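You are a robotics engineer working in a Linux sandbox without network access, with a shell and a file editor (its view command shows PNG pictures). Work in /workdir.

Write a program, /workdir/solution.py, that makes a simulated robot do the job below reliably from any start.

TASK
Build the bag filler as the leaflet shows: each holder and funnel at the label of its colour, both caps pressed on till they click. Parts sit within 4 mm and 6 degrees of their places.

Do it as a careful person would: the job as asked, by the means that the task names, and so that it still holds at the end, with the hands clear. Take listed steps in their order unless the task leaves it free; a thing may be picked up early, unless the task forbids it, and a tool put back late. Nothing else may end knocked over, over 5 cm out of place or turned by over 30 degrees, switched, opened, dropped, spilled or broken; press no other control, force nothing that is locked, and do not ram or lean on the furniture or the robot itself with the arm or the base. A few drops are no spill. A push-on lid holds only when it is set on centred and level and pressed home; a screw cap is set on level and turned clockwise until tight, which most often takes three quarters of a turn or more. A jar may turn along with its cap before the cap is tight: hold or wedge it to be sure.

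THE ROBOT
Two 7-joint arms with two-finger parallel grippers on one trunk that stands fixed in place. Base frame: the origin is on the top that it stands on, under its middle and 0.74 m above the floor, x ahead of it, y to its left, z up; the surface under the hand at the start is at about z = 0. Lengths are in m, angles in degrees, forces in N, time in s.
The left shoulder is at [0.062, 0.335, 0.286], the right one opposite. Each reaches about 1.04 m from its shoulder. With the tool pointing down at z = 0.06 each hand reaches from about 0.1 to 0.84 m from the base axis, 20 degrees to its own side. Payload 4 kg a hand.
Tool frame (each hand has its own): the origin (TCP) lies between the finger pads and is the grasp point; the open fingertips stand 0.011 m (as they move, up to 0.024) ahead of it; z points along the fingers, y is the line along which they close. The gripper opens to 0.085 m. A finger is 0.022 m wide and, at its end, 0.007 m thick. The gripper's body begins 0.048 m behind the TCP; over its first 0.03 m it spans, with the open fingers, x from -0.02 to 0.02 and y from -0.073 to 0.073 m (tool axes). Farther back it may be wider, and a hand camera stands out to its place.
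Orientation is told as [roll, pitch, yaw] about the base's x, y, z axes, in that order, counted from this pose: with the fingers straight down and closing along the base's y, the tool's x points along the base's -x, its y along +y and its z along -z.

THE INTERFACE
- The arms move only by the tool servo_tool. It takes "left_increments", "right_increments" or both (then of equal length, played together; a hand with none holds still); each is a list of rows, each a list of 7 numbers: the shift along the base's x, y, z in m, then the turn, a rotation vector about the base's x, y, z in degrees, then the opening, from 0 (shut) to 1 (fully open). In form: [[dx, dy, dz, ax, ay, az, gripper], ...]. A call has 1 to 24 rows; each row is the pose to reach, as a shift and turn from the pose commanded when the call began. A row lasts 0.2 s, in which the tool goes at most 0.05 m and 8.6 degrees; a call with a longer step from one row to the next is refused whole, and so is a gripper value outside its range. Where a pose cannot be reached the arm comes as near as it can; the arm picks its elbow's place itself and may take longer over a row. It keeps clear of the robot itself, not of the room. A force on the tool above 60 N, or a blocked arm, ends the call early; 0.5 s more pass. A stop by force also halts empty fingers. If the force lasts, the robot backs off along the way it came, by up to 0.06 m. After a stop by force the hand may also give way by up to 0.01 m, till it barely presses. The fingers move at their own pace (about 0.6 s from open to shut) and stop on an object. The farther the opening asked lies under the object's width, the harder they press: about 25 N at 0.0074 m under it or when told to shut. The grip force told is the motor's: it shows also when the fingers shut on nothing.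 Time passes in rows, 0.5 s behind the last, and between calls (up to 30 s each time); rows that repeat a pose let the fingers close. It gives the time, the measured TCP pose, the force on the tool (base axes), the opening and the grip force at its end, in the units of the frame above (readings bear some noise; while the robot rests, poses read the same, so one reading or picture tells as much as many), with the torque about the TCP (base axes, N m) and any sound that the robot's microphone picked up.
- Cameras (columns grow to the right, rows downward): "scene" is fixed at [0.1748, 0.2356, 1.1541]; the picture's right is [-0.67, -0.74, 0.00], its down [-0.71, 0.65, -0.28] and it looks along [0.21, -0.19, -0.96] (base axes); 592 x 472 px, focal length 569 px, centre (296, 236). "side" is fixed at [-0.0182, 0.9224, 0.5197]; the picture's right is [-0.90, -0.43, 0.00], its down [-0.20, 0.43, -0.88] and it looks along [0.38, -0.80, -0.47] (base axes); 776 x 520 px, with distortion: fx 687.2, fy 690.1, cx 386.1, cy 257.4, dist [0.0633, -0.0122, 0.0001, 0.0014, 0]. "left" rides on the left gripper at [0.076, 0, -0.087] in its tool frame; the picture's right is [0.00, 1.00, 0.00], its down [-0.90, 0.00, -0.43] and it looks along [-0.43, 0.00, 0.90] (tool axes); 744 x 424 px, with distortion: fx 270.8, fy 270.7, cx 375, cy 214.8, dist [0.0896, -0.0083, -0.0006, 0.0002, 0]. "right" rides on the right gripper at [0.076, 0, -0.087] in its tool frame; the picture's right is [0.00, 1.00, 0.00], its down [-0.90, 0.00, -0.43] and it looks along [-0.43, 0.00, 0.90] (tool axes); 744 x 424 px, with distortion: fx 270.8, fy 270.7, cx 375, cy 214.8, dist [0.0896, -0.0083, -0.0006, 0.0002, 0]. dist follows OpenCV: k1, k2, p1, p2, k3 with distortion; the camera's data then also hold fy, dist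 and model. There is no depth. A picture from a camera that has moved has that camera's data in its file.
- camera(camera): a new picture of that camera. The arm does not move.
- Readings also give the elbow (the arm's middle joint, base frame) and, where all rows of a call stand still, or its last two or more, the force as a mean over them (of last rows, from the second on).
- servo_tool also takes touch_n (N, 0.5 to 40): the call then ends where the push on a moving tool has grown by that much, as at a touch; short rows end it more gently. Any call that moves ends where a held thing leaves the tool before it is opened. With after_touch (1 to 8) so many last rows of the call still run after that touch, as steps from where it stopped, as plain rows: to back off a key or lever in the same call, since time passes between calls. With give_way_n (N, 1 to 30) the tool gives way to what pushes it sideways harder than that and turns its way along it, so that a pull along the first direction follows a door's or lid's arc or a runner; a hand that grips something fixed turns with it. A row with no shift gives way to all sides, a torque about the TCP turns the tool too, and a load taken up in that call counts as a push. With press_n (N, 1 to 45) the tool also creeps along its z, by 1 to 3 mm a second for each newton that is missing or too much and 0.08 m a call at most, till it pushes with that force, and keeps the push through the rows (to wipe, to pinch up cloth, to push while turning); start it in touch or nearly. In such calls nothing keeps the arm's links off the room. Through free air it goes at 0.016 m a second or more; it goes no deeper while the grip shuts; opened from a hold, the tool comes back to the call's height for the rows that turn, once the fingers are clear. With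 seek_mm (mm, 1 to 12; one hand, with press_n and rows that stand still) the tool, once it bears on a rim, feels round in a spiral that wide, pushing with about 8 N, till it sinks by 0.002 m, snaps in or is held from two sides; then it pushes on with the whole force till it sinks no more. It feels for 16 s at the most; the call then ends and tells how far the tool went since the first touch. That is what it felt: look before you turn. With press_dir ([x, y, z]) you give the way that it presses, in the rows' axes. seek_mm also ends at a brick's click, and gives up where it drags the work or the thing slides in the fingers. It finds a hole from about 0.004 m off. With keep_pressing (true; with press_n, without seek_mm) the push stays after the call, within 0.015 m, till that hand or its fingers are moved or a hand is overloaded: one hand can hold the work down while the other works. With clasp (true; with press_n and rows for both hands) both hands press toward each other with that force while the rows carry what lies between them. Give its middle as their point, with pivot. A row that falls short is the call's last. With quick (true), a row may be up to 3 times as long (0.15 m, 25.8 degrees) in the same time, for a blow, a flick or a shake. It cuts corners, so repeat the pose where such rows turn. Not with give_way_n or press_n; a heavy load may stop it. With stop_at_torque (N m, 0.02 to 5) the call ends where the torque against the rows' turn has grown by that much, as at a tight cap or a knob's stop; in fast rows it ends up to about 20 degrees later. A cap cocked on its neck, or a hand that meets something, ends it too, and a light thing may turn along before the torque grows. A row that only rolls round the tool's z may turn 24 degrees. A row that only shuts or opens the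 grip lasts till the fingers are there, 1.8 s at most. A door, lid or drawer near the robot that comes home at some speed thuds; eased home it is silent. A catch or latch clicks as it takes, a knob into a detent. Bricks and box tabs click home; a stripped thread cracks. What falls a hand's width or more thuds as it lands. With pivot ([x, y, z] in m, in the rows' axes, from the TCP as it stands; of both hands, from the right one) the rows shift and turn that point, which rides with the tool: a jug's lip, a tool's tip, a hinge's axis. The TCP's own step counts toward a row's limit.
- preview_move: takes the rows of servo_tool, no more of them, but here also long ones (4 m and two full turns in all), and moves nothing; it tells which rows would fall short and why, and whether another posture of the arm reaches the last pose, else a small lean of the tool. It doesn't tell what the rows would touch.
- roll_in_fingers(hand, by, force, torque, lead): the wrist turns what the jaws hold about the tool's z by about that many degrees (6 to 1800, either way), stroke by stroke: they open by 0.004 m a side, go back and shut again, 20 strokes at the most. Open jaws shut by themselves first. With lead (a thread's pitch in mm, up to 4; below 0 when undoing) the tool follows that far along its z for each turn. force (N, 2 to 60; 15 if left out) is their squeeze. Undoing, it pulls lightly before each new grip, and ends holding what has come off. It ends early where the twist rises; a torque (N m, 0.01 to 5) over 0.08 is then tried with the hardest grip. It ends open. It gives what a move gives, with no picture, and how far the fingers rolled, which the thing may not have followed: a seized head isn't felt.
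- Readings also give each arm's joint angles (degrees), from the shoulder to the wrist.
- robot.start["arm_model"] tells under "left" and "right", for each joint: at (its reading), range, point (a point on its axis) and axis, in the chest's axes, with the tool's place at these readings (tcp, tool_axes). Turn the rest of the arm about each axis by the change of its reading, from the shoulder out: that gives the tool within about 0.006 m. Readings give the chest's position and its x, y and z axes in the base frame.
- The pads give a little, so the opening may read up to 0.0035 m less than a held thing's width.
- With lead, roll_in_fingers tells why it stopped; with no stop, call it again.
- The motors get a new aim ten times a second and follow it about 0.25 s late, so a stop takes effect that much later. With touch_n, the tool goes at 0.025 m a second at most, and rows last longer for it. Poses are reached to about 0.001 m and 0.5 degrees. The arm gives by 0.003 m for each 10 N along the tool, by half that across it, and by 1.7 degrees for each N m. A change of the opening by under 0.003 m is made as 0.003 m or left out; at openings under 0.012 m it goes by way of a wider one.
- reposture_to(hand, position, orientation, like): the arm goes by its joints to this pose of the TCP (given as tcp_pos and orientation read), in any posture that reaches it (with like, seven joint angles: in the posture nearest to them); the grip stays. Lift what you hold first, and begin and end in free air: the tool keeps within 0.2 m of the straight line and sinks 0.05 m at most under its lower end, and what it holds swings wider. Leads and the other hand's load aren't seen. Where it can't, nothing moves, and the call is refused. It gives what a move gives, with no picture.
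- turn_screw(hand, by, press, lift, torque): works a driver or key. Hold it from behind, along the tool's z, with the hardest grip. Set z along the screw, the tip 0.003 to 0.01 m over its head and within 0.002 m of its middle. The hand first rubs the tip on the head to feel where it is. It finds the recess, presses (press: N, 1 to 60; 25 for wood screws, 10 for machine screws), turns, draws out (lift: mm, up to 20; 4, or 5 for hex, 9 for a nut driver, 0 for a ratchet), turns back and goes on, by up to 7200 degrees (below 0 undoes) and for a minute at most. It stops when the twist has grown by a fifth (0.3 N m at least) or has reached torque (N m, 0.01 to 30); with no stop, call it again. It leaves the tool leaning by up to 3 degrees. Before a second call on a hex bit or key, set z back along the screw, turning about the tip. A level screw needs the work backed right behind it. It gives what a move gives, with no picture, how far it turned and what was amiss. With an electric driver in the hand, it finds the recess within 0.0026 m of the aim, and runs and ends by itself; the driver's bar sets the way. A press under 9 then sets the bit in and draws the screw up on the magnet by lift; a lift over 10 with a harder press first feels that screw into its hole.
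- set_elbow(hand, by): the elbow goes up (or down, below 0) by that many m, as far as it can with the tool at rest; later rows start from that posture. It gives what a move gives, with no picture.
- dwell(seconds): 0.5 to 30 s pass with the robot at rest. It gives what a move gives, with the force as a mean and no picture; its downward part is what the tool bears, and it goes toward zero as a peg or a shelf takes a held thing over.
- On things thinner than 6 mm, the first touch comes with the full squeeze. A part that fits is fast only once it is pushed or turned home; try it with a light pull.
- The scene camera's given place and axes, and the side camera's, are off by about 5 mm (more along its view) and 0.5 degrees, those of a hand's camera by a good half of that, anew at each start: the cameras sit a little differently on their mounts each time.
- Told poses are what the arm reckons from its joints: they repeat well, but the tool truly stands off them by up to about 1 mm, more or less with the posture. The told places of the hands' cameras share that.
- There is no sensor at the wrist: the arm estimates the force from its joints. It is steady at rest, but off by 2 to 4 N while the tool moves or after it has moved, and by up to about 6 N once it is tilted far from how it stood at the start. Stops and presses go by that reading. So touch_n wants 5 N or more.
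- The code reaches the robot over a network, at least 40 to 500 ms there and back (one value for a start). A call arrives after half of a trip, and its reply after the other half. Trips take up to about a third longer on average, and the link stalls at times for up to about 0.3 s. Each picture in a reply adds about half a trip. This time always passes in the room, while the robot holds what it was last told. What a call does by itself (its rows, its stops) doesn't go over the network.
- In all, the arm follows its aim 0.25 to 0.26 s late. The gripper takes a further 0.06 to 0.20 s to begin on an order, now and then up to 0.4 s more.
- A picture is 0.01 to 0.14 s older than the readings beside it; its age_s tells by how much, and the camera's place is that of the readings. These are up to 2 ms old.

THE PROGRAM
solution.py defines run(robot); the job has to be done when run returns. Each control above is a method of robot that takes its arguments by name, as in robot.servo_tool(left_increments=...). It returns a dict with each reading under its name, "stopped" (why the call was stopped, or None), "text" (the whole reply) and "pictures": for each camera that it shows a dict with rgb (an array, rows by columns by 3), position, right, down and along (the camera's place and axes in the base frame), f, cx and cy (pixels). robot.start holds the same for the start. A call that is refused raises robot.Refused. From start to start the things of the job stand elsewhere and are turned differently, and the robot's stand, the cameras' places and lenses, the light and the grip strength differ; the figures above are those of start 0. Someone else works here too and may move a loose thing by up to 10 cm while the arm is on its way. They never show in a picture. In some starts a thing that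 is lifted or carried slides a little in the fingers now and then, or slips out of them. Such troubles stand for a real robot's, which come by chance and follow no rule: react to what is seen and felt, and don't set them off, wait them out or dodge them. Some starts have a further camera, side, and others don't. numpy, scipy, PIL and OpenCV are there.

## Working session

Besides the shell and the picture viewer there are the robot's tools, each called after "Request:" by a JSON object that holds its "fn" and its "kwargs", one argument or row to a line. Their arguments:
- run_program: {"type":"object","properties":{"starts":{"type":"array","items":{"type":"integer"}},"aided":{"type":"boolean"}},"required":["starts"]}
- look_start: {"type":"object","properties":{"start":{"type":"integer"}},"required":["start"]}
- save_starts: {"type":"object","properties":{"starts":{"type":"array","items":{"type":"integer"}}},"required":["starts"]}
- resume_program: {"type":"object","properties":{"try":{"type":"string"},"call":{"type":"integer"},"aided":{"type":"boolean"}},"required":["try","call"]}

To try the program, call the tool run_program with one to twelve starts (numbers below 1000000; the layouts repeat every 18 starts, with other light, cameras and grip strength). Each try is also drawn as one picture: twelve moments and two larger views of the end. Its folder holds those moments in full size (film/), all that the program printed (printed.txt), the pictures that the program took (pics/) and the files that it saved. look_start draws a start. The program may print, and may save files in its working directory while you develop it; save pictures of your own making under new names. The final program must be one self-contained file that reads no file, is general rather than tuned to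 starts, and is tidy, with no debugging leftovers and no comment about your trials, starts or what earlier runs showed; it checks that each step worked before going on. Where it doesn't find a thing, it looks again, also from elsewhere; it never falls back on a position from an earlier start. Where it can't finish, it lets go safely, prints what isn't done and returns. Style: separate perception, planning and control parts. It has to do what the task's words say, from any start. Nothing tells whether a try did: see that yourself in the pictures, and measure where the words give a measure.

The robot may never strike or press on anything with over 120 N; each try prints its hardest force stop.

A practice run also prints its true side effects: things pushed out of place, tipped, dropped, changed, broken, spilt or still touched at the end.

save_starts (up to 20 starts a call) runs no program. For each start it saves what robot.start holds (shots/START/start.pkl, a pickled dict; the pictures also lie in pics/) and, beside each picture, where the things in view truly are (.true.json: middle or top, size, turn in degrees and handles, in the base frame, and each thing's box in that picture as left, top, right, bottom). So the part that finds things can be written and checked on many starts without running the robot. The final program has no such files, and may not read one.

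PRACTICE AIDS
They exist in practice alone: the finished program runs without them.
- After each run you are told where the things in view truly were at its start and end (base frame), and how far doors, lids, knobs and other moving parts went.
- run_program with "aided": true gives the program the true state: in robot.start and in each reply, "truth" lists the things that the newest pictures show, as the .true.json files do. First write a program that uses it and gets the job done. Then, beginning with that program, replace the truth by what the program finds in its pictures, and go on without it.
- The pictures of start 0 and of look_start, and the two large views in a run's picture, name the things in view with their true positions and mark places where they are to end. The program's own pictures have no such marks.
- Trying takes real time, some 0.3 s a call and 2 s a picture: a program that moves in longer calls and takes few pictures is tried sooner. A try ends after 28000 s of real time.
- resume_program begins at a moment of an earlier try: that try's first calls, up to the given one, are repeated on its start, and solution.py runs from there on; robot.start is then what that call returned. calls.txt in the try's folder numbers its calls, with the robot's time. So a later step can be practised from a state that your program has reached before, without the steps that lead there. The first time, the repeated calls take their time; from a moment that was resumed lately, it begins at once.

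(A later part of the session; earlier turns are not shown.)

```bash
cd /workdir; cat src/60_hand.py src/32_scene.py
```

```text
# ======================================================================================================
# Control: one hand
# ======================================================================================================

class Setback(Exception):
    """A step did not work out; the job looks again, at the place if one is given, and goes on from what it sees."""

    def __init__(self, reason, place=None):
        super().__init__(reason)
        self.place = place


class Defeat(Exception):
    """The job can't be finished."""


@dataclass
class Load:
    """What a hand holds, how it holds it now, and the stance in which it took it."""
    thing: Thing
    grip: Grip
    origin: Stance


class Link:
    """The robot, and its newest readings."""

    def __init__(self, robot):
        self.robot, self.readings = robot, robot.start

    def call(self, control, **arguments):
        self.readings = getattr(self.robot, control)(**arguments)
        return self.readings


class Hand:
    """One arm with its gripper. The aim is the pose last commanded, from which the robot counts its rows.
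    Told poses are as the robot reckons them; all others are set right by the calibration."""

    EMPTY_ROW, LOADED_ROW, ROW_DEGREES, MOST_ROWS = 0.036, 0.018, 6.5, 23
    GIVE = np.array([0.00015, 0.00015, 0.0003])

    def __init__(self, link, name):
        self.link, self.name, self.arm, self.calibration = link, name, Kinematics(name), Calibration(name)
        self.told_aim, self.asked_opening = self.told_pose, FULL_OPENING
        self.load, self.snapped = None, False

    def read(self, what):
        return self.link.readings[f"{self.name}_{what}"]

    @property
    def told_pose(self):
        pose = shift(*self.read("tcp_pos"))
        pose[:3, :3] = Rotation.from_euler("xyz", self.read("orientation"), degrees=True).as_matrix()
        return pose @ TOOL_DOWN

    @property
    def pose(self):
        return self.calibration.drift(self.posture) @ self.told_pose

    @property
    def aim(self):
        return self.calibration.drift(self.posture) @ self.told_aim

    @property
    def posture(self):
        return np.array(self.read("joint angles"))

    @property
    def opening(self):
        return self.read("grip_width")

    @property
    def force(self):
        return np.linalg.norm(self.read("force"))

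    def is_at(self, goal, metres=0.004, degrees=2.0):
        return are_near(self.pose, goal, metres, degrees)

    def view(self, picture):
        return View(picture, self.calibration, self.posture, self.opening)

    def _call(self, control, told_goal, **arguments):
        """Makes a call that ends at the goal unless it is stopped; gives the reason of a stop, or ''."""
        reply = self.link.call(control, **arguments)
        stopped = reply["stopped"] or ""
        reached = not stopped and are_near(self.told_pose, told_goal, 0.002, 1.0)
        self.told_aim = nudged(told_goal, (0.2 if reached else 1) * step_between(told_goal, self.told_pose))
        self.snapped |= any(sound in str(reply.get("heard")) for sound in ("snap", "click"))
        if self.load and self.opening < self.load.grip.width - 0.0055:
            name, self.load = self.load.thing.kind.name, None
            raise Setback(f"the {name} has slipped out of the {self.name} hand", self.pose[:3, 3])
        return stopped

    def servo(self, poses, **options):
        """Takes the tool through the poses, one row each."""
        grip = float(np.clip(self.asked_opening / FULL_OPENING, 0, 1))
        told = inverse(self.calibration.drift(self.posture)) @ np.array(poses)
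        steps = [step_between(self.told_aim, pose) for pose in told]
        rows = [[*step[:3].tolist(), *np.degrees(step[3:]).tolist(), grip] for step in steps]
        return self._call("servo_tool", told[-1], **{f"{self.name}_increments": rows}, **options)

    def glide(self, poses, **options):
        """Takes the tool through any number of poses, and brings it to rest."""
        for first in range(0, len(poses), self.MOST_ROWS):
            piece = list(poses[first:first + self.MOST_ROWS])
            stopped = self.servo(piece + piece[-1:], **options)
            if stopped:
                return stopped
        return ""

    def feel(self, goal, row, newtons):
        """Takes the tool straight towards the goal till it meets that much force; whether it did."""
        return bool(self.glide(pose_line(self.aim, goal, row, 2.0), touch_n=newtons))

    def move(self, goal):
        """Takes the tool straight to the goal, through free air."""
        start, force = self.aim, self.force
        for _ in range(3):
            self._mind(self.glide(pose_line(self.aim, goal, 0.02, 4.0)), start)
            if self.is_at(goal, 0.002, 1.0):
                return
            self._mind("pushed back" if self.force > force + 7 else "", start)
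        raise Setback(f"the {self.name} hand doesn't get where it should")

    def _mind(self, stopped, came_from):
        """Backs off from whatever has stopped the arm in free air."""
        if stopped and "left the tool" not in stopped:
            place = self.pose[:3, 3]
            self.glide(pose_line(self.aim, came_from, 0.01, 2.0)[:3])
            raise Setback(f"the {self.name} arm has met something", place)

    def press(self, newtons, **options):
        """Pushes down with that force, then eases off where the tool has got to."""
        self.servo([self.aim] * 10, press_n=newtons, press_dir=[0, 0, -1], **options)
        self.told_aim = self.told_pose @ shift(*-self.GIVE * (self.read("force") @ self.told_pose[:3, :3]))
        self.glide(pose_line(self.aim, self.pose, 0.003, 2.0))

    def set_opening(self, opening):
        self.asked_opening = opening
        self.servo([self.aim] * 2)

    def reposture(self, posture):
        """Takes the arm to the posture by its joints; whether the robot would."""
        start, goal = self.aim, self.arm.tool(posture)
        angles = Rotation.from_matrix((goal @ TOOL_DOWN)[:3, :3]).as_euler("xyz", degrees=True)
        try:
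            self._mind(self._call("reposture_to", goal, hand=self.name, position=goal[:3, 3].tolist(),
                                  orientation=angles.tolist(), like=posture.tolist()), start)
        except self.link.robot.Refused:
            return False
        return True

    def _rows_along(self, route):
        """The tool poses of a route, thinned out to what the arm covers in one row each."""
        metres = self.LOADED_ROW if self.load else self.EMPTY_ROW
        poses = [pose for a, b in itertools.pairwise([self.aim, *self.arm.chain(route)[0]])
                 for pose in pose_line(a, b, metres / 3, self.ROW_DEGREES / 3)]
        rows = [self.aim]
        for pose, following in itertools.pairwise(poses):
            if not are_near(rows[-1], following, metres, self.ROW_DEGREES):
                rows.append(pose)
        return rows[1:] + poses[-1:]

    def _run(self, space, route, arrived):
        """Runs a route, putting the elbow back on it where it has drifted, till it ends or the arm falls short."""
        done = 0
        while done < len(route):
            count = space.safe_drift(self.posture, route[done:])
            if count:
                done += count
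                rows = [self.aim, *self._rows_along(route[done - count:done])]
                stopped = self.glide(rows[1:])
                self._mind(stopped, rows[max(np.argmin([apart(row, self.pose)[0] for row in rows]) - 2, 0)])
                if stopped:
                    return
            else:
                ahead = range(min(done + 10, len(route)), done, -1)
                done = next((end for end in ahead if space.passable(self.posture, route[end - 1])), done + 1)
            drifted = not arrived() if done == len(route) else np.abs(self.posture - route[done - 1]).max() > 6
            if (drifted or not count) and not self.reposture(route[done - 1]):
                return

    def travel(self, space, goal, onward=()):
        """Goes to a pose (or a posture) through free air, ending so that the onward poses can be reached."""
        def arrived():
            if np.ndim(goal) == 1:
                return np.abs(self.arm.links(self.posture)[1] - self.arm.links(goal)[1]).max() < 0.04
            return self.is_at(goal) and space.lead_on(self.posture, onward, space.LEAST_LINK_GAP, 0)[0]

        for attempt in range(4):
            if arrived():
                return True
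            route = space.route(self.posture, goal, onward, seed=attempt)
            if route is not None:
                self._run(space, space.lowered(self.posture, route) if self.load else route, arrived)
            elif attempt:
                return False
        return arrived()


# ======================================================================================================
# Perception: the state of the job
# ======================================================================================================

RESTING = stiffness((0.01, 0.01, 0.0002, 0.3, 0.3, 10))
STANDING = stiffness((0.005, 0.005, 0.0002, 0.1, 0.1, 2))
SET_DOWN = stiffness((0.003, 0.003, 0.001, 2, 2, 3))
DOUBTFUL = 0.27
SEATED_METRES, SEATED_DEGREES = 0.003, 4.0
LARGEST_FIRST = DECK, UPRIGHT, FUNNEL, HOLDER, CAP, STOPPER


@dataclass(eq=False)
class Slot:
    """A place in the filler: its pose on the base, how far its part goes in and, for a stopper, its funnel's slot.
    A part that has to be pressed home is let go that much short of its place."""
    name: str
    kind: Kind
    colour: str
    pose: np.ndarray
    depth: float
    host: "Slot" = None
    short: float = 0.0

    def takes(self, thing):
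        return (thing.kind, thing.colour) == (self.kind, self.colour)


def leaflet_steps(colours):
    """The slots, step by step as the leaflet fills them, for labels of these colours."""
    stations = [(x / 1000, colour) for x, colour in zip(STATIONS, colours)]
    ends = [(x / 1000, name) for x, name in zip(ENDS, ("first", "second"))]
    holders = [Slot(f"{colour} holder", HOLDER, colour, shift(x, 0, 0.018), 0.008) for x, colour in stations]
    uprights = [Slot(f"{name} upright", UPRIGHT, "brown", shift(x, 0, 0.006), 0.02) for x, name in ends]
    deck = Slot("deck", DECK, "", shift(z=0.124), 0.022)
    caps = [Slot(f"{name} cap", CAP, "black", shift(x, 0, 0.134), 0.007, short=0.005) for x, name in ends]
    funnels = [Slot(f"{colour} funnel", FUNNEL, colour, shift(x, 0, 0.09), 0.044) for x, colour in stations]
    stoppers = [Slot(f"stopper of the {funnel.name}", STOPPER, "white", funnel.pose @ shift(z=0.031), 0.016, funnel)
                for funnel in funnels]
    return [holders, uprights, [deck], caps, funnels, stoppers]


def spins(kind):
    """The turns about its own axis that leave a thing looking the same."""
    return np.array([turn(Z, degrees) for degrees in range(0, 360, kind.period or 15)])


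def misfit(thing, pose):
    """How far the thing is from a pose, in m and in degrees, whatever its spin."""
    local = inverse(pose) @ thing.pose
    period = thing.kind.period
    spin = abs((heading(local[:, 0]) + period / 2) % period - period / 2) if period else 0
    return np.linalg.norm(thing.middle - carry(pose, thing.shape.middle)), max(angle_between(local[:3, 2], Z), spin)


def rested(thing):
    """The thing set level, and down on the table or a board, where it nearly is so."""
    lean = angle_between(thing.pose[:3, 2], Z)
    if lean < 4 and np.ptp(thing.shape.corners[:, :2] @ thing.pose[2, :2]) < 0.005:
        thing.pose = thing.turned(lean * unit(np.cross(thing.pose[:3, 2], Z))).pose
    lowest = carry(thing.pose, thing.shape.corners)[:, 2].min()
    drop = min(lowest, lowest - BOARD_TOP, key=abs)
    if abs(drop) < 0.003:
        thing.pose = shift(z=-drop) @ thing.pose
    return thing


def followed(thing, views, belief, others, reach=0.006):
    """The thing as the views show it near its pose, and how well they bear it out."""
    shifted = thing.at(scan(thing, views, square_of_shifts(X, Y, reach, 0.001))[1])
    guesses = [fit(guess, views, belief, others, (4, 3, 2, 2), thing.pose) for guess in (thing.at(thing.pose), shifted)]
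    seen = likeliest(guesses, views, others)
    return support(seen, views, others, known=True), seen


def seen_in_hand(thing, view, downs):
    """The held thing as the view shows it: as it was gripped, else slid along one of the downs, else turned too."""
    axes, pads = view.tool[:3, :3], shift(*view.tool[:3, 3])
    across = axes[:, 1]

    def slid(direction, distance):
        along = unit(direction - across * (direction @ across))
        ways = np.column_stack([np.cross(across, along), across, along])
        belief = stiffness((0.00007, 0.001, 0.002, 0.2, 0.2, 0.2), ways)
        return fit(thing.at(shift(*distance * along) @ thing.pose), [view], belief, reaches=(3, 2, 2))

    shifts = square_of_shifts(axes[:, 0], axes[:, 2], 0.018, 0.001)
    pivoting = stiffness((0.005, 0.001, 0.003, 0.4, 4, 0.4), axes)
    turned = sorted((scan(thing.at(pads @ turn(across, pitch) @ inverse(pads) @ thing.pose), [view], shifts)
                     for pitch in range(-40, 41, 4)), key=itemgetter(0))[-3:]
    rivals = {0.0: [slid(np.cross(across, thing.middle - view.eye), distance) for distance in (-0.001, 0, 0.001)],
              0.05: [slid(down, distance) for down in downs for distance in np.arange(0.003, 0.02, 0.002)],
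              0.22: [fit(thing.at(pose), [view], pivoting) for _, pose in turned]}
    best = {doubt: likeliest(guesses, [view]) for doubt, guesses in rivals.items()}
    return best[max(best, key=lambda doubt: max(support(best[doubt], [view]) - doubt, DOUBTFUL))]


class Scene:
    """Where everything is, as far as the pictures have shown it."""

    def __init__(self, room, base, views):
        self.room, self.base = room, base
        self.steps = leaflet_steps(label_colours(base, views)[1])
        self.slots = [slot for step in self.steps for slot in step]
        self.fixtures = [*find_boards(views, [base]), find_leaflet(views, room)]
        self.loose, self.seated, self.alarms = [], {}, Counter()

    @property
    def things(self):
        return [self.base, *self.fixtures, *self.loose, *self.seated.values()]

    @property
    def filler(self):
        """The base and the parts seated on it, as one thing."""
        return replace(self.base, riders=tuple(Thing(slot.kind, slot.pose, slot.colour) for slot in self.seated))

    def others(self, thing):
        return [other for other in self.things if other is not thing]

    def part_in(self, slot):
        return Thing(slot.kind, self.base.pose @ slot.pose, slot.colour)

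    def move_base(self, pose):
        for part in self.seated.values():
            part.pose = pose @ inverse(self.base.pose) @ part.pose
        self.base.pose = pose

    def open_slots(self):
        """The empty slots of the first step that has any."""
        return next(filter(None, ([slot for slot in step if slot not in self.seated] for step in self.steps)), [])

    def next_parts(self):
        """Pairs of a loose thing and an open slot that takes it."""
        return [(thing, slot) for slot in self.open_slots() for thing in self.loose if slot.takes(thing)]

    def forget_next_parts(self):
        self.loose = [thing for thing in self.loose if not any(slot.takes(thing) for slot in self.open_slots())]

    def missing(self):
        """How many parts of each kind and colour are neither in their slots nor known elsewhere."""
        wanted = Counter((slot.kind, slot.colour) for slot in self.slots if slot not in self.seated)
        return wanted - Counter((thing.kind, thing.colour) for thing in self.loose)

    def is_gone(self, thing, views):
        """Whether the views show the thing's place well, and not the thing."""
        views, others = nearest_views(views, thing.middle, 4), self.others(thing)
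        if edge_evidence(thing, views, others)[1] < 25 or support(thing, views, others) > DOUBTFUL:
            return False
        return followed(thing, views, RESTING, others, 0.003)[0] < LIKELY

    def shows(self, thing, view, belief, least=LIKELY, hiding=()):
        """The thing as the view shows it near its pose; None if it isn't there, or seems another way round."""
        others = [*self.others(thing), *hiding]
        score, seen = followed(thing, [view], belief, others)
        if score > least and (thing.examined or right_way_round(seen, [view], belief, others) is seen):
            return seen
        return None

    def still_has(self, thing, view, reach, least=LIKELY):
        """Whether the view shows the loose thing that near its pose. It then takes the new pose."""
        seen = self.shows(thing, view, RESTING, least)
        if seen is None or misfit(seen, thing.pose)[0] > reach:
            return False
        thing.pose = seen.pose
        return True

    def goal(self, slot):
        """The slot's part where it is to be let go."""
        return Thing(slot.kind, shift(z=slot.short) @ self.base.pose @ slot.pose, slot.colour)

    def locate(self, slot, view, held):
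        """The slot's goal, going by the view of the whole filler or of the slot's host; None if neither shows."""
        score, filler = followed(self.filler, [view], STANDING, [*self.fixtures, *self.loose, held])
        if score > LIKELY:
            self.move_base(filler.pose)
        host = slot.host and self.shows(self.seated[slot.host], view, STANDING, hiding=[held])
        if host:
            return self.goal(slot).at(levelled(host.pose @ inverse(slot.host.pose) @ slot.pose))
        return self.goal(slot) if score > LIKELY else None

    def is_in(self, thing, slot):
        metres, degrees = misfit(thing, self.part_in(slot).pose)
        most_degrees = SEATED_DEGREES * (2 if slot.short else 1)
        return slot.takes(thing) and metres < SEATED_METRES + slot.short and degrees < most_degrees

    def sits_in(self, thing, slot, view):
        """Whether the view shows the thing, which was just set there, in the slot."""
        seen = self.shows(thing, view, SET_DOWN)
        thing.pose = (seen or thing).pose
        return seen is not None and self.is_in(thing, slot)

    def seat(self, thing, slot):
        self.loose.remove(thing)
        self.seated[slot] = replace(self.part_in(slot), examined=thing.examined)

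    def awaits_review(self):
        """Whether a step is complete whose parts have not all been examined in their slots."""
        return any(all(slot in self.seated for slot in step) and not all(self.seated[slot].examined for slot in step)
                   for step in self.steps)

    def seen_about(self, part, views):
        """The part as the views show it at about its pose, however it leans."""
        views, others = nearest_views(views, part.middle, 6), self.others(part)
        guesses = [fit(guess, views, LOOSE, others, WIDE) for guess in (part.at(part.pose), leaned(part, views[:4]))]
        return likeliest([fit(part.at(part.pose), views, SET_DOWN, others, (3, 2, 2)), *guesses], views, others)

    def review(self, views):
        """Takes back, as loose and in doubt, each newly seated part that the views don't show right in its slot."""
        self.move_base(fit(self.base.at(self.base.pose), views, STANDING, self.others(self.base)).pose)
        for slot, part in list(self.seated.items()):
            seen, part.examined = part if part.examined else self.seen_about(part, views), True
            if seen is not part and not self.is_in(seen, slot):
                del self.seated[slot]
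                self.loose.append(replace(seen, doubted=True))

    def refit(self, views):
        """Sets the poses right after a calibration, and seeks again the parts that were missing or in doubt."""
        self.loose = [thing for thing in self.loose if not thing.doubted]
        for thing in self.loose:
            rested(fit(thing, nearest_views(views, thing.middle, 6), others=self.things))
        self.fixtures = [*find_boards(views, [self.base, *self.loose]), fit(self.fixtures[-1], views, FLAT)]
        self.revise(views, anyhow=False)

    def revise(self, views, anyhow=True):
        """Forgets the parts that the views show to be gone, and looks in them for all that are missing."""
        if self.base.doubted or self.is_gone(self.base, views):
            base = find_base(views)
            self.base.doubted = base is None
            self.move_base((base or self.base).pose)
        self.loose = [thing for thing in self.loose if not self.is_gone(thing, views)]
        self.seated = {slot: part for slot, part in self.seated.items() if not self.is_gone(part, views)}
        for part in self.seated.values():
            part.doubted = False
        for slot in self.open_slots() if anyhow else []:
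            if self.missing()[slot.kind, slot.colour]:
                self.find_at(slot, views)
        missing = self.missing()
        for kind, colour in sorted(missing, key=lambda part: LARGEST_FIRST.index(part[0])):
            found = [find_deck(views, self.things, self.room, anyhow)] if kind is DECK else \
                find_loose(kind, colour, missing[kind, colour], views, self.things, self.room, anyhow)
            self.loose += [rested(thing) for thing in found if thing]

    def find_at(self, slot, views):
        """Looks for a missing part that has fallen into its slot, or nearly so."""
        goal = self.goal(slot)
        views = nearest_views(views, goal.middle, 6)
        if views and not any(accounts_for(thing, goal.middle) for thing in self.loose):
            thing = self.seen_about(goal, views)
            if support(thing, views, self.things) > LIKELY:
                self.loose.append(replace(thing, doubted=True))

    def notice(self, view, but=None):
        """Doubts the parts that the view doesn't show in their places, each twice at most; whether there are any."""
        gone = [thing for thing in (*self.loose, *self.seated.values()) if thing is not but and self.alarms[thing] < 2
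                and np.linalg.norm(thing.middle - view.eye) < 0.36 and self.is_gone(thing, [view])]
        self.alarms.update(gone)
        for thing in gone:
            thing.doubted = True
        return bool(gone)

    def identify(self, thing, views):
        """Works out anew, from close views, how a loose thing rests. It is forgotten if they don't show it."""
        others, seen = self.others(thing), thing
        if views:
            guesses = [fit(thing.at(thing.pose), views, others=others, reaches=WIDE)]
            if thing.colour:
                guesses += resting_near(thing.kind, thing.colour, thing.middle, views, others, 0.012)
                if max(support(guess, views, others) for guess in guesses) < SURE:
                    guesses += tumbled_near(thing.kind, thing.colour, thing.middle, views, others)
            seen = right_way_round(likeliest(guesses, views, others), views, LOOSE, others)
        thing.pose, thing.examined, thing.doubted = rested(seen).pose, True, False
        if support(seen, views, others) < LIKELY or not self.room.has_table_at(seen.middle):
            self.loose.remove(thing)
```

```bash
cd /workdir; cat tools/dbg.py; sed -n 66,100p runs/032_start52/log.txt | cut -c1-230
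```

```text
# ---------------- development hooks (not part of the final file)
import pickle,time,traceback,resource
_LOG=open('log.txt','w');_VIEWS=[];_S={'truth':[],'n':0,'job':None,'t0':time.time()}
def L(*a): print(*a,file=_LOG,flush=True)
def _mm(v): return np.round(np.asarray(v)*1000,1).tolist()
_KN={'filler base':BASE,'funnel deck':DECK,'locking cap':CAP,'upright':UPRIGHT,'stopper':STOPPER}
def _err(thing):
    c=[t for t in _S['truth'] if (_KN.get(t['name']) or {'holder':HOLDER,'funnel':FUNNEL}.get(t['name'].split()[-1])) is thing.kind]
    if not c: return ''
    t=min(c,key=lambda t:np.linalg.norm(thing.middle-t['centre']))
    return f"err{_mm(thing.middle-t['centre'])} tilt {angle_between(thing.pose[:3,2],Z):.1f}/{t['tilt']}"+(f" dyaw {(heading(thing.pose[:,0])-t['yaw']+90)%180-90:.1f}" if thing.kind.period else '')
_call=Link.call
def _logged(s,c,**a):
    t=s.readings['time'];_S['n']+=1;h=a.get('hand') or ('left' if 'left_increments' in a else 'right')
    try: o=_call(s,c,**a)
    except s.robot.Refused as e: L('   REFUSED',c,str(e)[:200]);raise
    L('  ',_S['n'],c[:5],h[0],len(a.get(h+'_increments',[])),{k:v for k,v in a.items() if 'incr' not in k and k not in('hand','position','orientation','like')} or '',f"t{o['time']:.0f}",_mm(_S['hands'][h].pose[:3,3]),'F',o[h+'_force'],'w',round(o[h+'_grip_width']*1000,1),(o['stopped'] or '').split(': ',1)[-1].replace('the force on the tool changed by as much as was asked','TOUCH').split('; the comm')[0][:150],{k:v for k,v in o.items() if k not in _KEYS and 'allow' not in k and 'mean' not in k and 'stopped' not in k and 'so far' not in k} or '')
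    return o
Link.call=_logged
def _look(s,hand):
    o=s.link.robot.camera(camera=hand.name);_S['n']+=1;_S['truth']=o.get('truth') or [];p=o['pictures'][hand.name]
    _VIEWS.append(dict(n=_S['n'],tag=traceback.extract_stack()[-2].name,hand=hand.name,pic={**p,'rgb':cv2.imencode('.png',np.asarray(p['rgb'],np.uint8))[1]},truth=o.get('truth'),w=hand.opening,tool=hand.pose,q={k:h.posture for k,h in s.hands.items()},errors=hand.calibration.errors.copy(),
        things=[(t.kind.name,t.pose.copy(),t.colour) for t in s.scene.things] if s.scene else [],load=hand.load and (hand.load.thing.kind.name,hand.pose@inverse(hand.load.grip.tool),hand.load.thing.colour)))
    L('  ',_S['n'],'LOOK',hand.name[0],'view',len(_VIEWS)-1,_VIEWS[-1]['tag'])
    return hand.view(p)
Scout.look=_look
def _wrap(name):
    f=globals()[name]
    def g(thing,*a,**k):
        sc,seen=f(thing,*a,**k);L('     ',name,thing.kind.name,round(float(sc),2),'moved',_mm(seen.middle-thing.middle),round(apart(seen.pose,thing.pose)[1],1),_err(seen));return sc,seen
    globals()[name]=g
_wrap('followed')
_sih=seen_in_hand
def seen_in_hand(thing,view,downs):
    seen=_sih(thing,view,downs);L('      inhand',thing.kind.name,round(float(support(seen,[view])),2),'moved',_mm(seen.middle-thing.middle),round(apart(seen.pose,thing.pose)[1],1),_err(seen));return seen
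_nt=next_move
def next_move(scene,chance=None):
    t0=time.process_time();tr=_nt(scene,chance)
    if isinstance(tr,Shove): L('PLAN call',_S['n'],'SHOVE',tr.thing.kind.name,tr.thing.middle.round(3),tr.hand,'tilt %.0f'%tilts_of(tr.start),_mm((tr.end-tr.start)[:2,3]),'cpu %.0f'%(time.process_time()-t0))
    elif tr: a,b=tr.taking,tr.setting;L('PLAN call',_S['n'],tr.thing.colour,tr.thing.kind.name,tr.thing.middle.round(3),'->',tr.slot.name if tr.slot else b.thing.middle.round(3),a.hand,'grip',GRIPS[a.thing.kind].index(a.grip)//24,f"tilts {tilts_of(a.tool):.0f}/{tilts_of(b.tool):.0f} cpu {time.process_time()-t0:.0f} MB {resource.getrusage(0).ru_maxrss//1024} real {time.time()-_S['t0']:.0f}")
    return tr
_si=Setback.__init__
def _si2(s,r,place=None): _si(s,r,place);L('SETBACK',r)
Setback.__init__=_si2
_run=run
def run(robot):
    global _KEYS
    _KEYS=set(robot.start)
    try: _run(robot)
    finally:
        pickle.dump(_VIEWS,open('views.pkl','wb'));print('calls',_S['n'],'views',len(_VIEWS),'cpu',round(time.process_time()),'real',round(time.time()-_S['t0']),'MB',resource.getrusage(0).ru_maxrss//1024)
_idf=Scene.identify
def _idf2(s,thing,views):
    t0=time.process_time();_idf(s,thing,views);r=thing in s.loose;L('IDENT',thing.kind.name,r,len(views),'views',thing.middle.round(3),'sup %.2f'%support(thing,views,s.others(thing)),_err(thing),'cpu %.0f'%(time.process_time()-t0));return r
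Scene.identify=_idf2
_rev=Scene.revise
def _rev2(s,views,anyhow=True):
    t0=time.process_time();old=list(s.things);_rev(s,views,anyhow)
    L('REVISE',len(views),'views cpu %.0f'%(time.process_time()-t0),'gone',[t.kind.name for t in old if t not in s.things],'new',[(t.kind.name,t.middle.round(3).tolist(),round(float(support(t,nearest_views(views,t.middle,6),s.others(t))),2),_err(t),t.doubted) for t in s.things if t not in old and (len(old)>4 or t.doubted)][:4],'missing',[k.name for k,_ in s.missing()])
Scene.revise=_rev2

_low=Space.lowered
def _low2(s,start,route):
    r=_low(s,start,route);f=lambda q:(s.arm.chain(q)[0][:,2,3]*1000).round()
    L('      lowered mean z %.0f -> %.0f'%(f(route).mean(),f(r).mean()),len(route),len(r));return r
Space.lowered=_low2
_notice=Scene.notice
def _notice2(s,view,but=None):
    r=_notice(s,view,but)
    if r: L('NOTICE',[(t.kind.name,t.middle.round(3).tolist(),_err(t)) for t in s.things if t.doubted and t is not but])
    return r
Scene.notice=_notice2

_sci=Scout.__init__
def _sci2(s,robot): _sci(s,robot);_S['hands']=s.hands
Scout.__init__=_sci2
_sa=Scene.seen_about
def _sa2(s,part,views):
    seen=_sa(s,part,views);m,d=misfit(seen,part.pose);L('REVIEW',part.kind.name,'%.1f/%.0f sup %.2f'%(m*1e3,d,support(seen,nearest_views(views,part.middle,6),s.others(part))),_err(seen));return seen
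Scene.seen_about=_sa2

_hc=Hand._call
def _hc2(s,control,goal,**a):
    q0=s.posture;t0=s.told_aim
    try: return _hc(s,control,goal,**a)
    finally:
        sc=_S.get('scout')
        if sc is not None and sc.scene:
            g=sc.space(s).link_gaps(s.posture)[0]
            if g<0.008: L('TIGHT link gap %.0f'%(g*1e3),s.name,s.posture.tolist(),'from',q0.tolist())
        if control=='servo_tool' and 'touch_n' not in a and 'press_n' not in a:
            rows=a[s.name+'_increments'];run_=s.arm.track(q0,[nudged(t0,np.r_[r[:3],np.radians(r[3:6])]) for r in rows])
            if len(run_)==len(rows):
                d=np.abs(s.arm.links(run_[-1])[1]-s.arm.links(s.posture)[1]).max()
                if d>0.03: L('SWUNG %.0f mm'%(d*1e3),s.name,s.posture.tolist(),'pred',run_[-1].round().tolist(),'from',q0.tolist())
Hand._call=_hc2
_sci3=Scout.__init__
def _sci4(s,robot): _sci3(s,robot);_S['scout']=s
Scout.__init__=_sci4
   65 servo r 20  t157 [353.6, 148.5, 122.4] F [-1.0, -2.5, -0.2] w 85.3  
   66 LOOK r view 23 views_from
   67 servo r 15  t161 [354.7, 144.2, 122.0] F [0.5, -0.2, -0.9] w 85.3  
   68 LOOK r view 24 views_from
   69 servo r 15  t165 [360.5, 145.0, 122.7] F [-1.4, 0.2, -1.9] w 85.3  
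   70 LOOK r view 25 views_from
REVISE 24 views cpu 10 gone [] new [('upright', [0.401, 0.504, 0.078], 0.61, 'err[0.0, 0.5, 0.0] tilt 0.0/0 dyaw -0.9', False), ('upright', [0.403, 0.579, 0.078], 0.64, 'err[0.5, 0.3, 0.0] tilt 0.0/0 dyaw -0.7', False), ('funnel',
PLAN call 70 yellow holder [ 0.247 -0.082  0.034] -> yellow holder right grip 0 tilts 0/0 cpu 0 MB 352 real 322
   71 servo r 6  t197 [309.6, 39.8, 118.0] F [-0.6, 1.5, -1.9] w 85.3  
   72 repos r 0  t199 [310.0, 40.3, 117.2] F [0.3, -1.2, -1.9] w 85.3  
   73 servo r 2  t200 [300.9, 23.1, 120.0] F [-0.8, 0.9, -0.3] w 85.3  
   74 repos r 0  t202 [255.6, -63.2, 129.9] F [-0.1, 0.1, -0.5] w 85.3  
   75 repos r 0  t204 [247.6, -81.3, 131.8] F [0.1, 0.6, -1.4] w 85.3  
   76 repos r 0  t205 [247.6, -81.1, 131.7] F [0.1, 0.7, -1.4] w 85.3  
   77 repos r 0  t206 [247.6, -81.1, 131.7] F [0.0, 0.7, -1.4] w 85.3  
   78 repos r 0  t207 [247.6, -81.1, 131.7] F [0.1, 0.7, -1.4] w 85.3  
SETBACK the right arm found no way
PLAN call 78 yellow holder [ 0.247 -0.082  0.034] -> yellow holder right grip 0 tilts 0/0 cpu 0 MB 352 real 331
   79 repos r 0  t208 [247.5, -81.1, 131.7] F [0.0, 0.7, -1.3] w 85.3  
   80 repos r 0  t209 [247.5, -81.1, 131.7] F [0.1, 0.6, -1.3] w 85.3  
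   81 repos r 0  t210 [247.6, -81.1, 131.7] F [0.1, 0.6, -1.3] w 85.3  
   82 repos r 0  t211 [247.6, -81.1, 131.7] F [0.1, 0.6, -1.3] w 85.3  
SETBACK the right arm found no way
PLAN call 82 red holder [ 0.259 -0.275  0.034] -> red holder left grip 0 tilts 15/15 cpu 1 MB 352 real 334
   83 servo r 2  t214 [248.5, -92.4, 137.8] F [-0.2, -0.1, -1.1] w 85.3  
TIGHT link gap 5 right [-1.1, 45.3, -82.8, 123.0, 50.2, 64.1, -26.3] from [0.2, 46.3, -83.0, 124.1, 53.7, 62.6, -24.8]
   84 repos r 0  t217 [211.4, -173.9, 234.7] F [0.5, -1.8, -3.0] w 85.3  
TIGHT link gap 6 right [-17.6, 45.3, -87.3, 110.5, 20.5, 86.5, -44.9] from [-1.1, 45.3, -82.8, 123.0, 50.2, 64.1, -26.3]
   85 repos r 0  t219 [181.8, -225.7, 345.3] F [2.3, -1.6, -1.7] w 85.3  
   86 servo r 9  t221 [222.2, -303.0, 240.1] F [0.5, 0.2, -1.6] w 85.3  
   87 repos r 0  t224 [221.8, -302.4, 240.8] F [0.4, -1.4, -0.2] w 85.3  
   88 servo r 4  t225 [240.0, -345.9, 247.9] F [-0.5, 0.1, -1.8] w 85.3  
   89 repos r 0  t228 [240.0, -345.6, 247.9] F [-0.4, 0.1, -1.8] w 85.3  
   90 repos r 0  t231 [257.6, -381.4, 270.6] F [0.0, -0.1, -1.1] w 85.3  
   91 servo l 8  t234 [337.0, 399.1, 242.0] F [-0.3, 1.0, 0.3] w 85.3  
```

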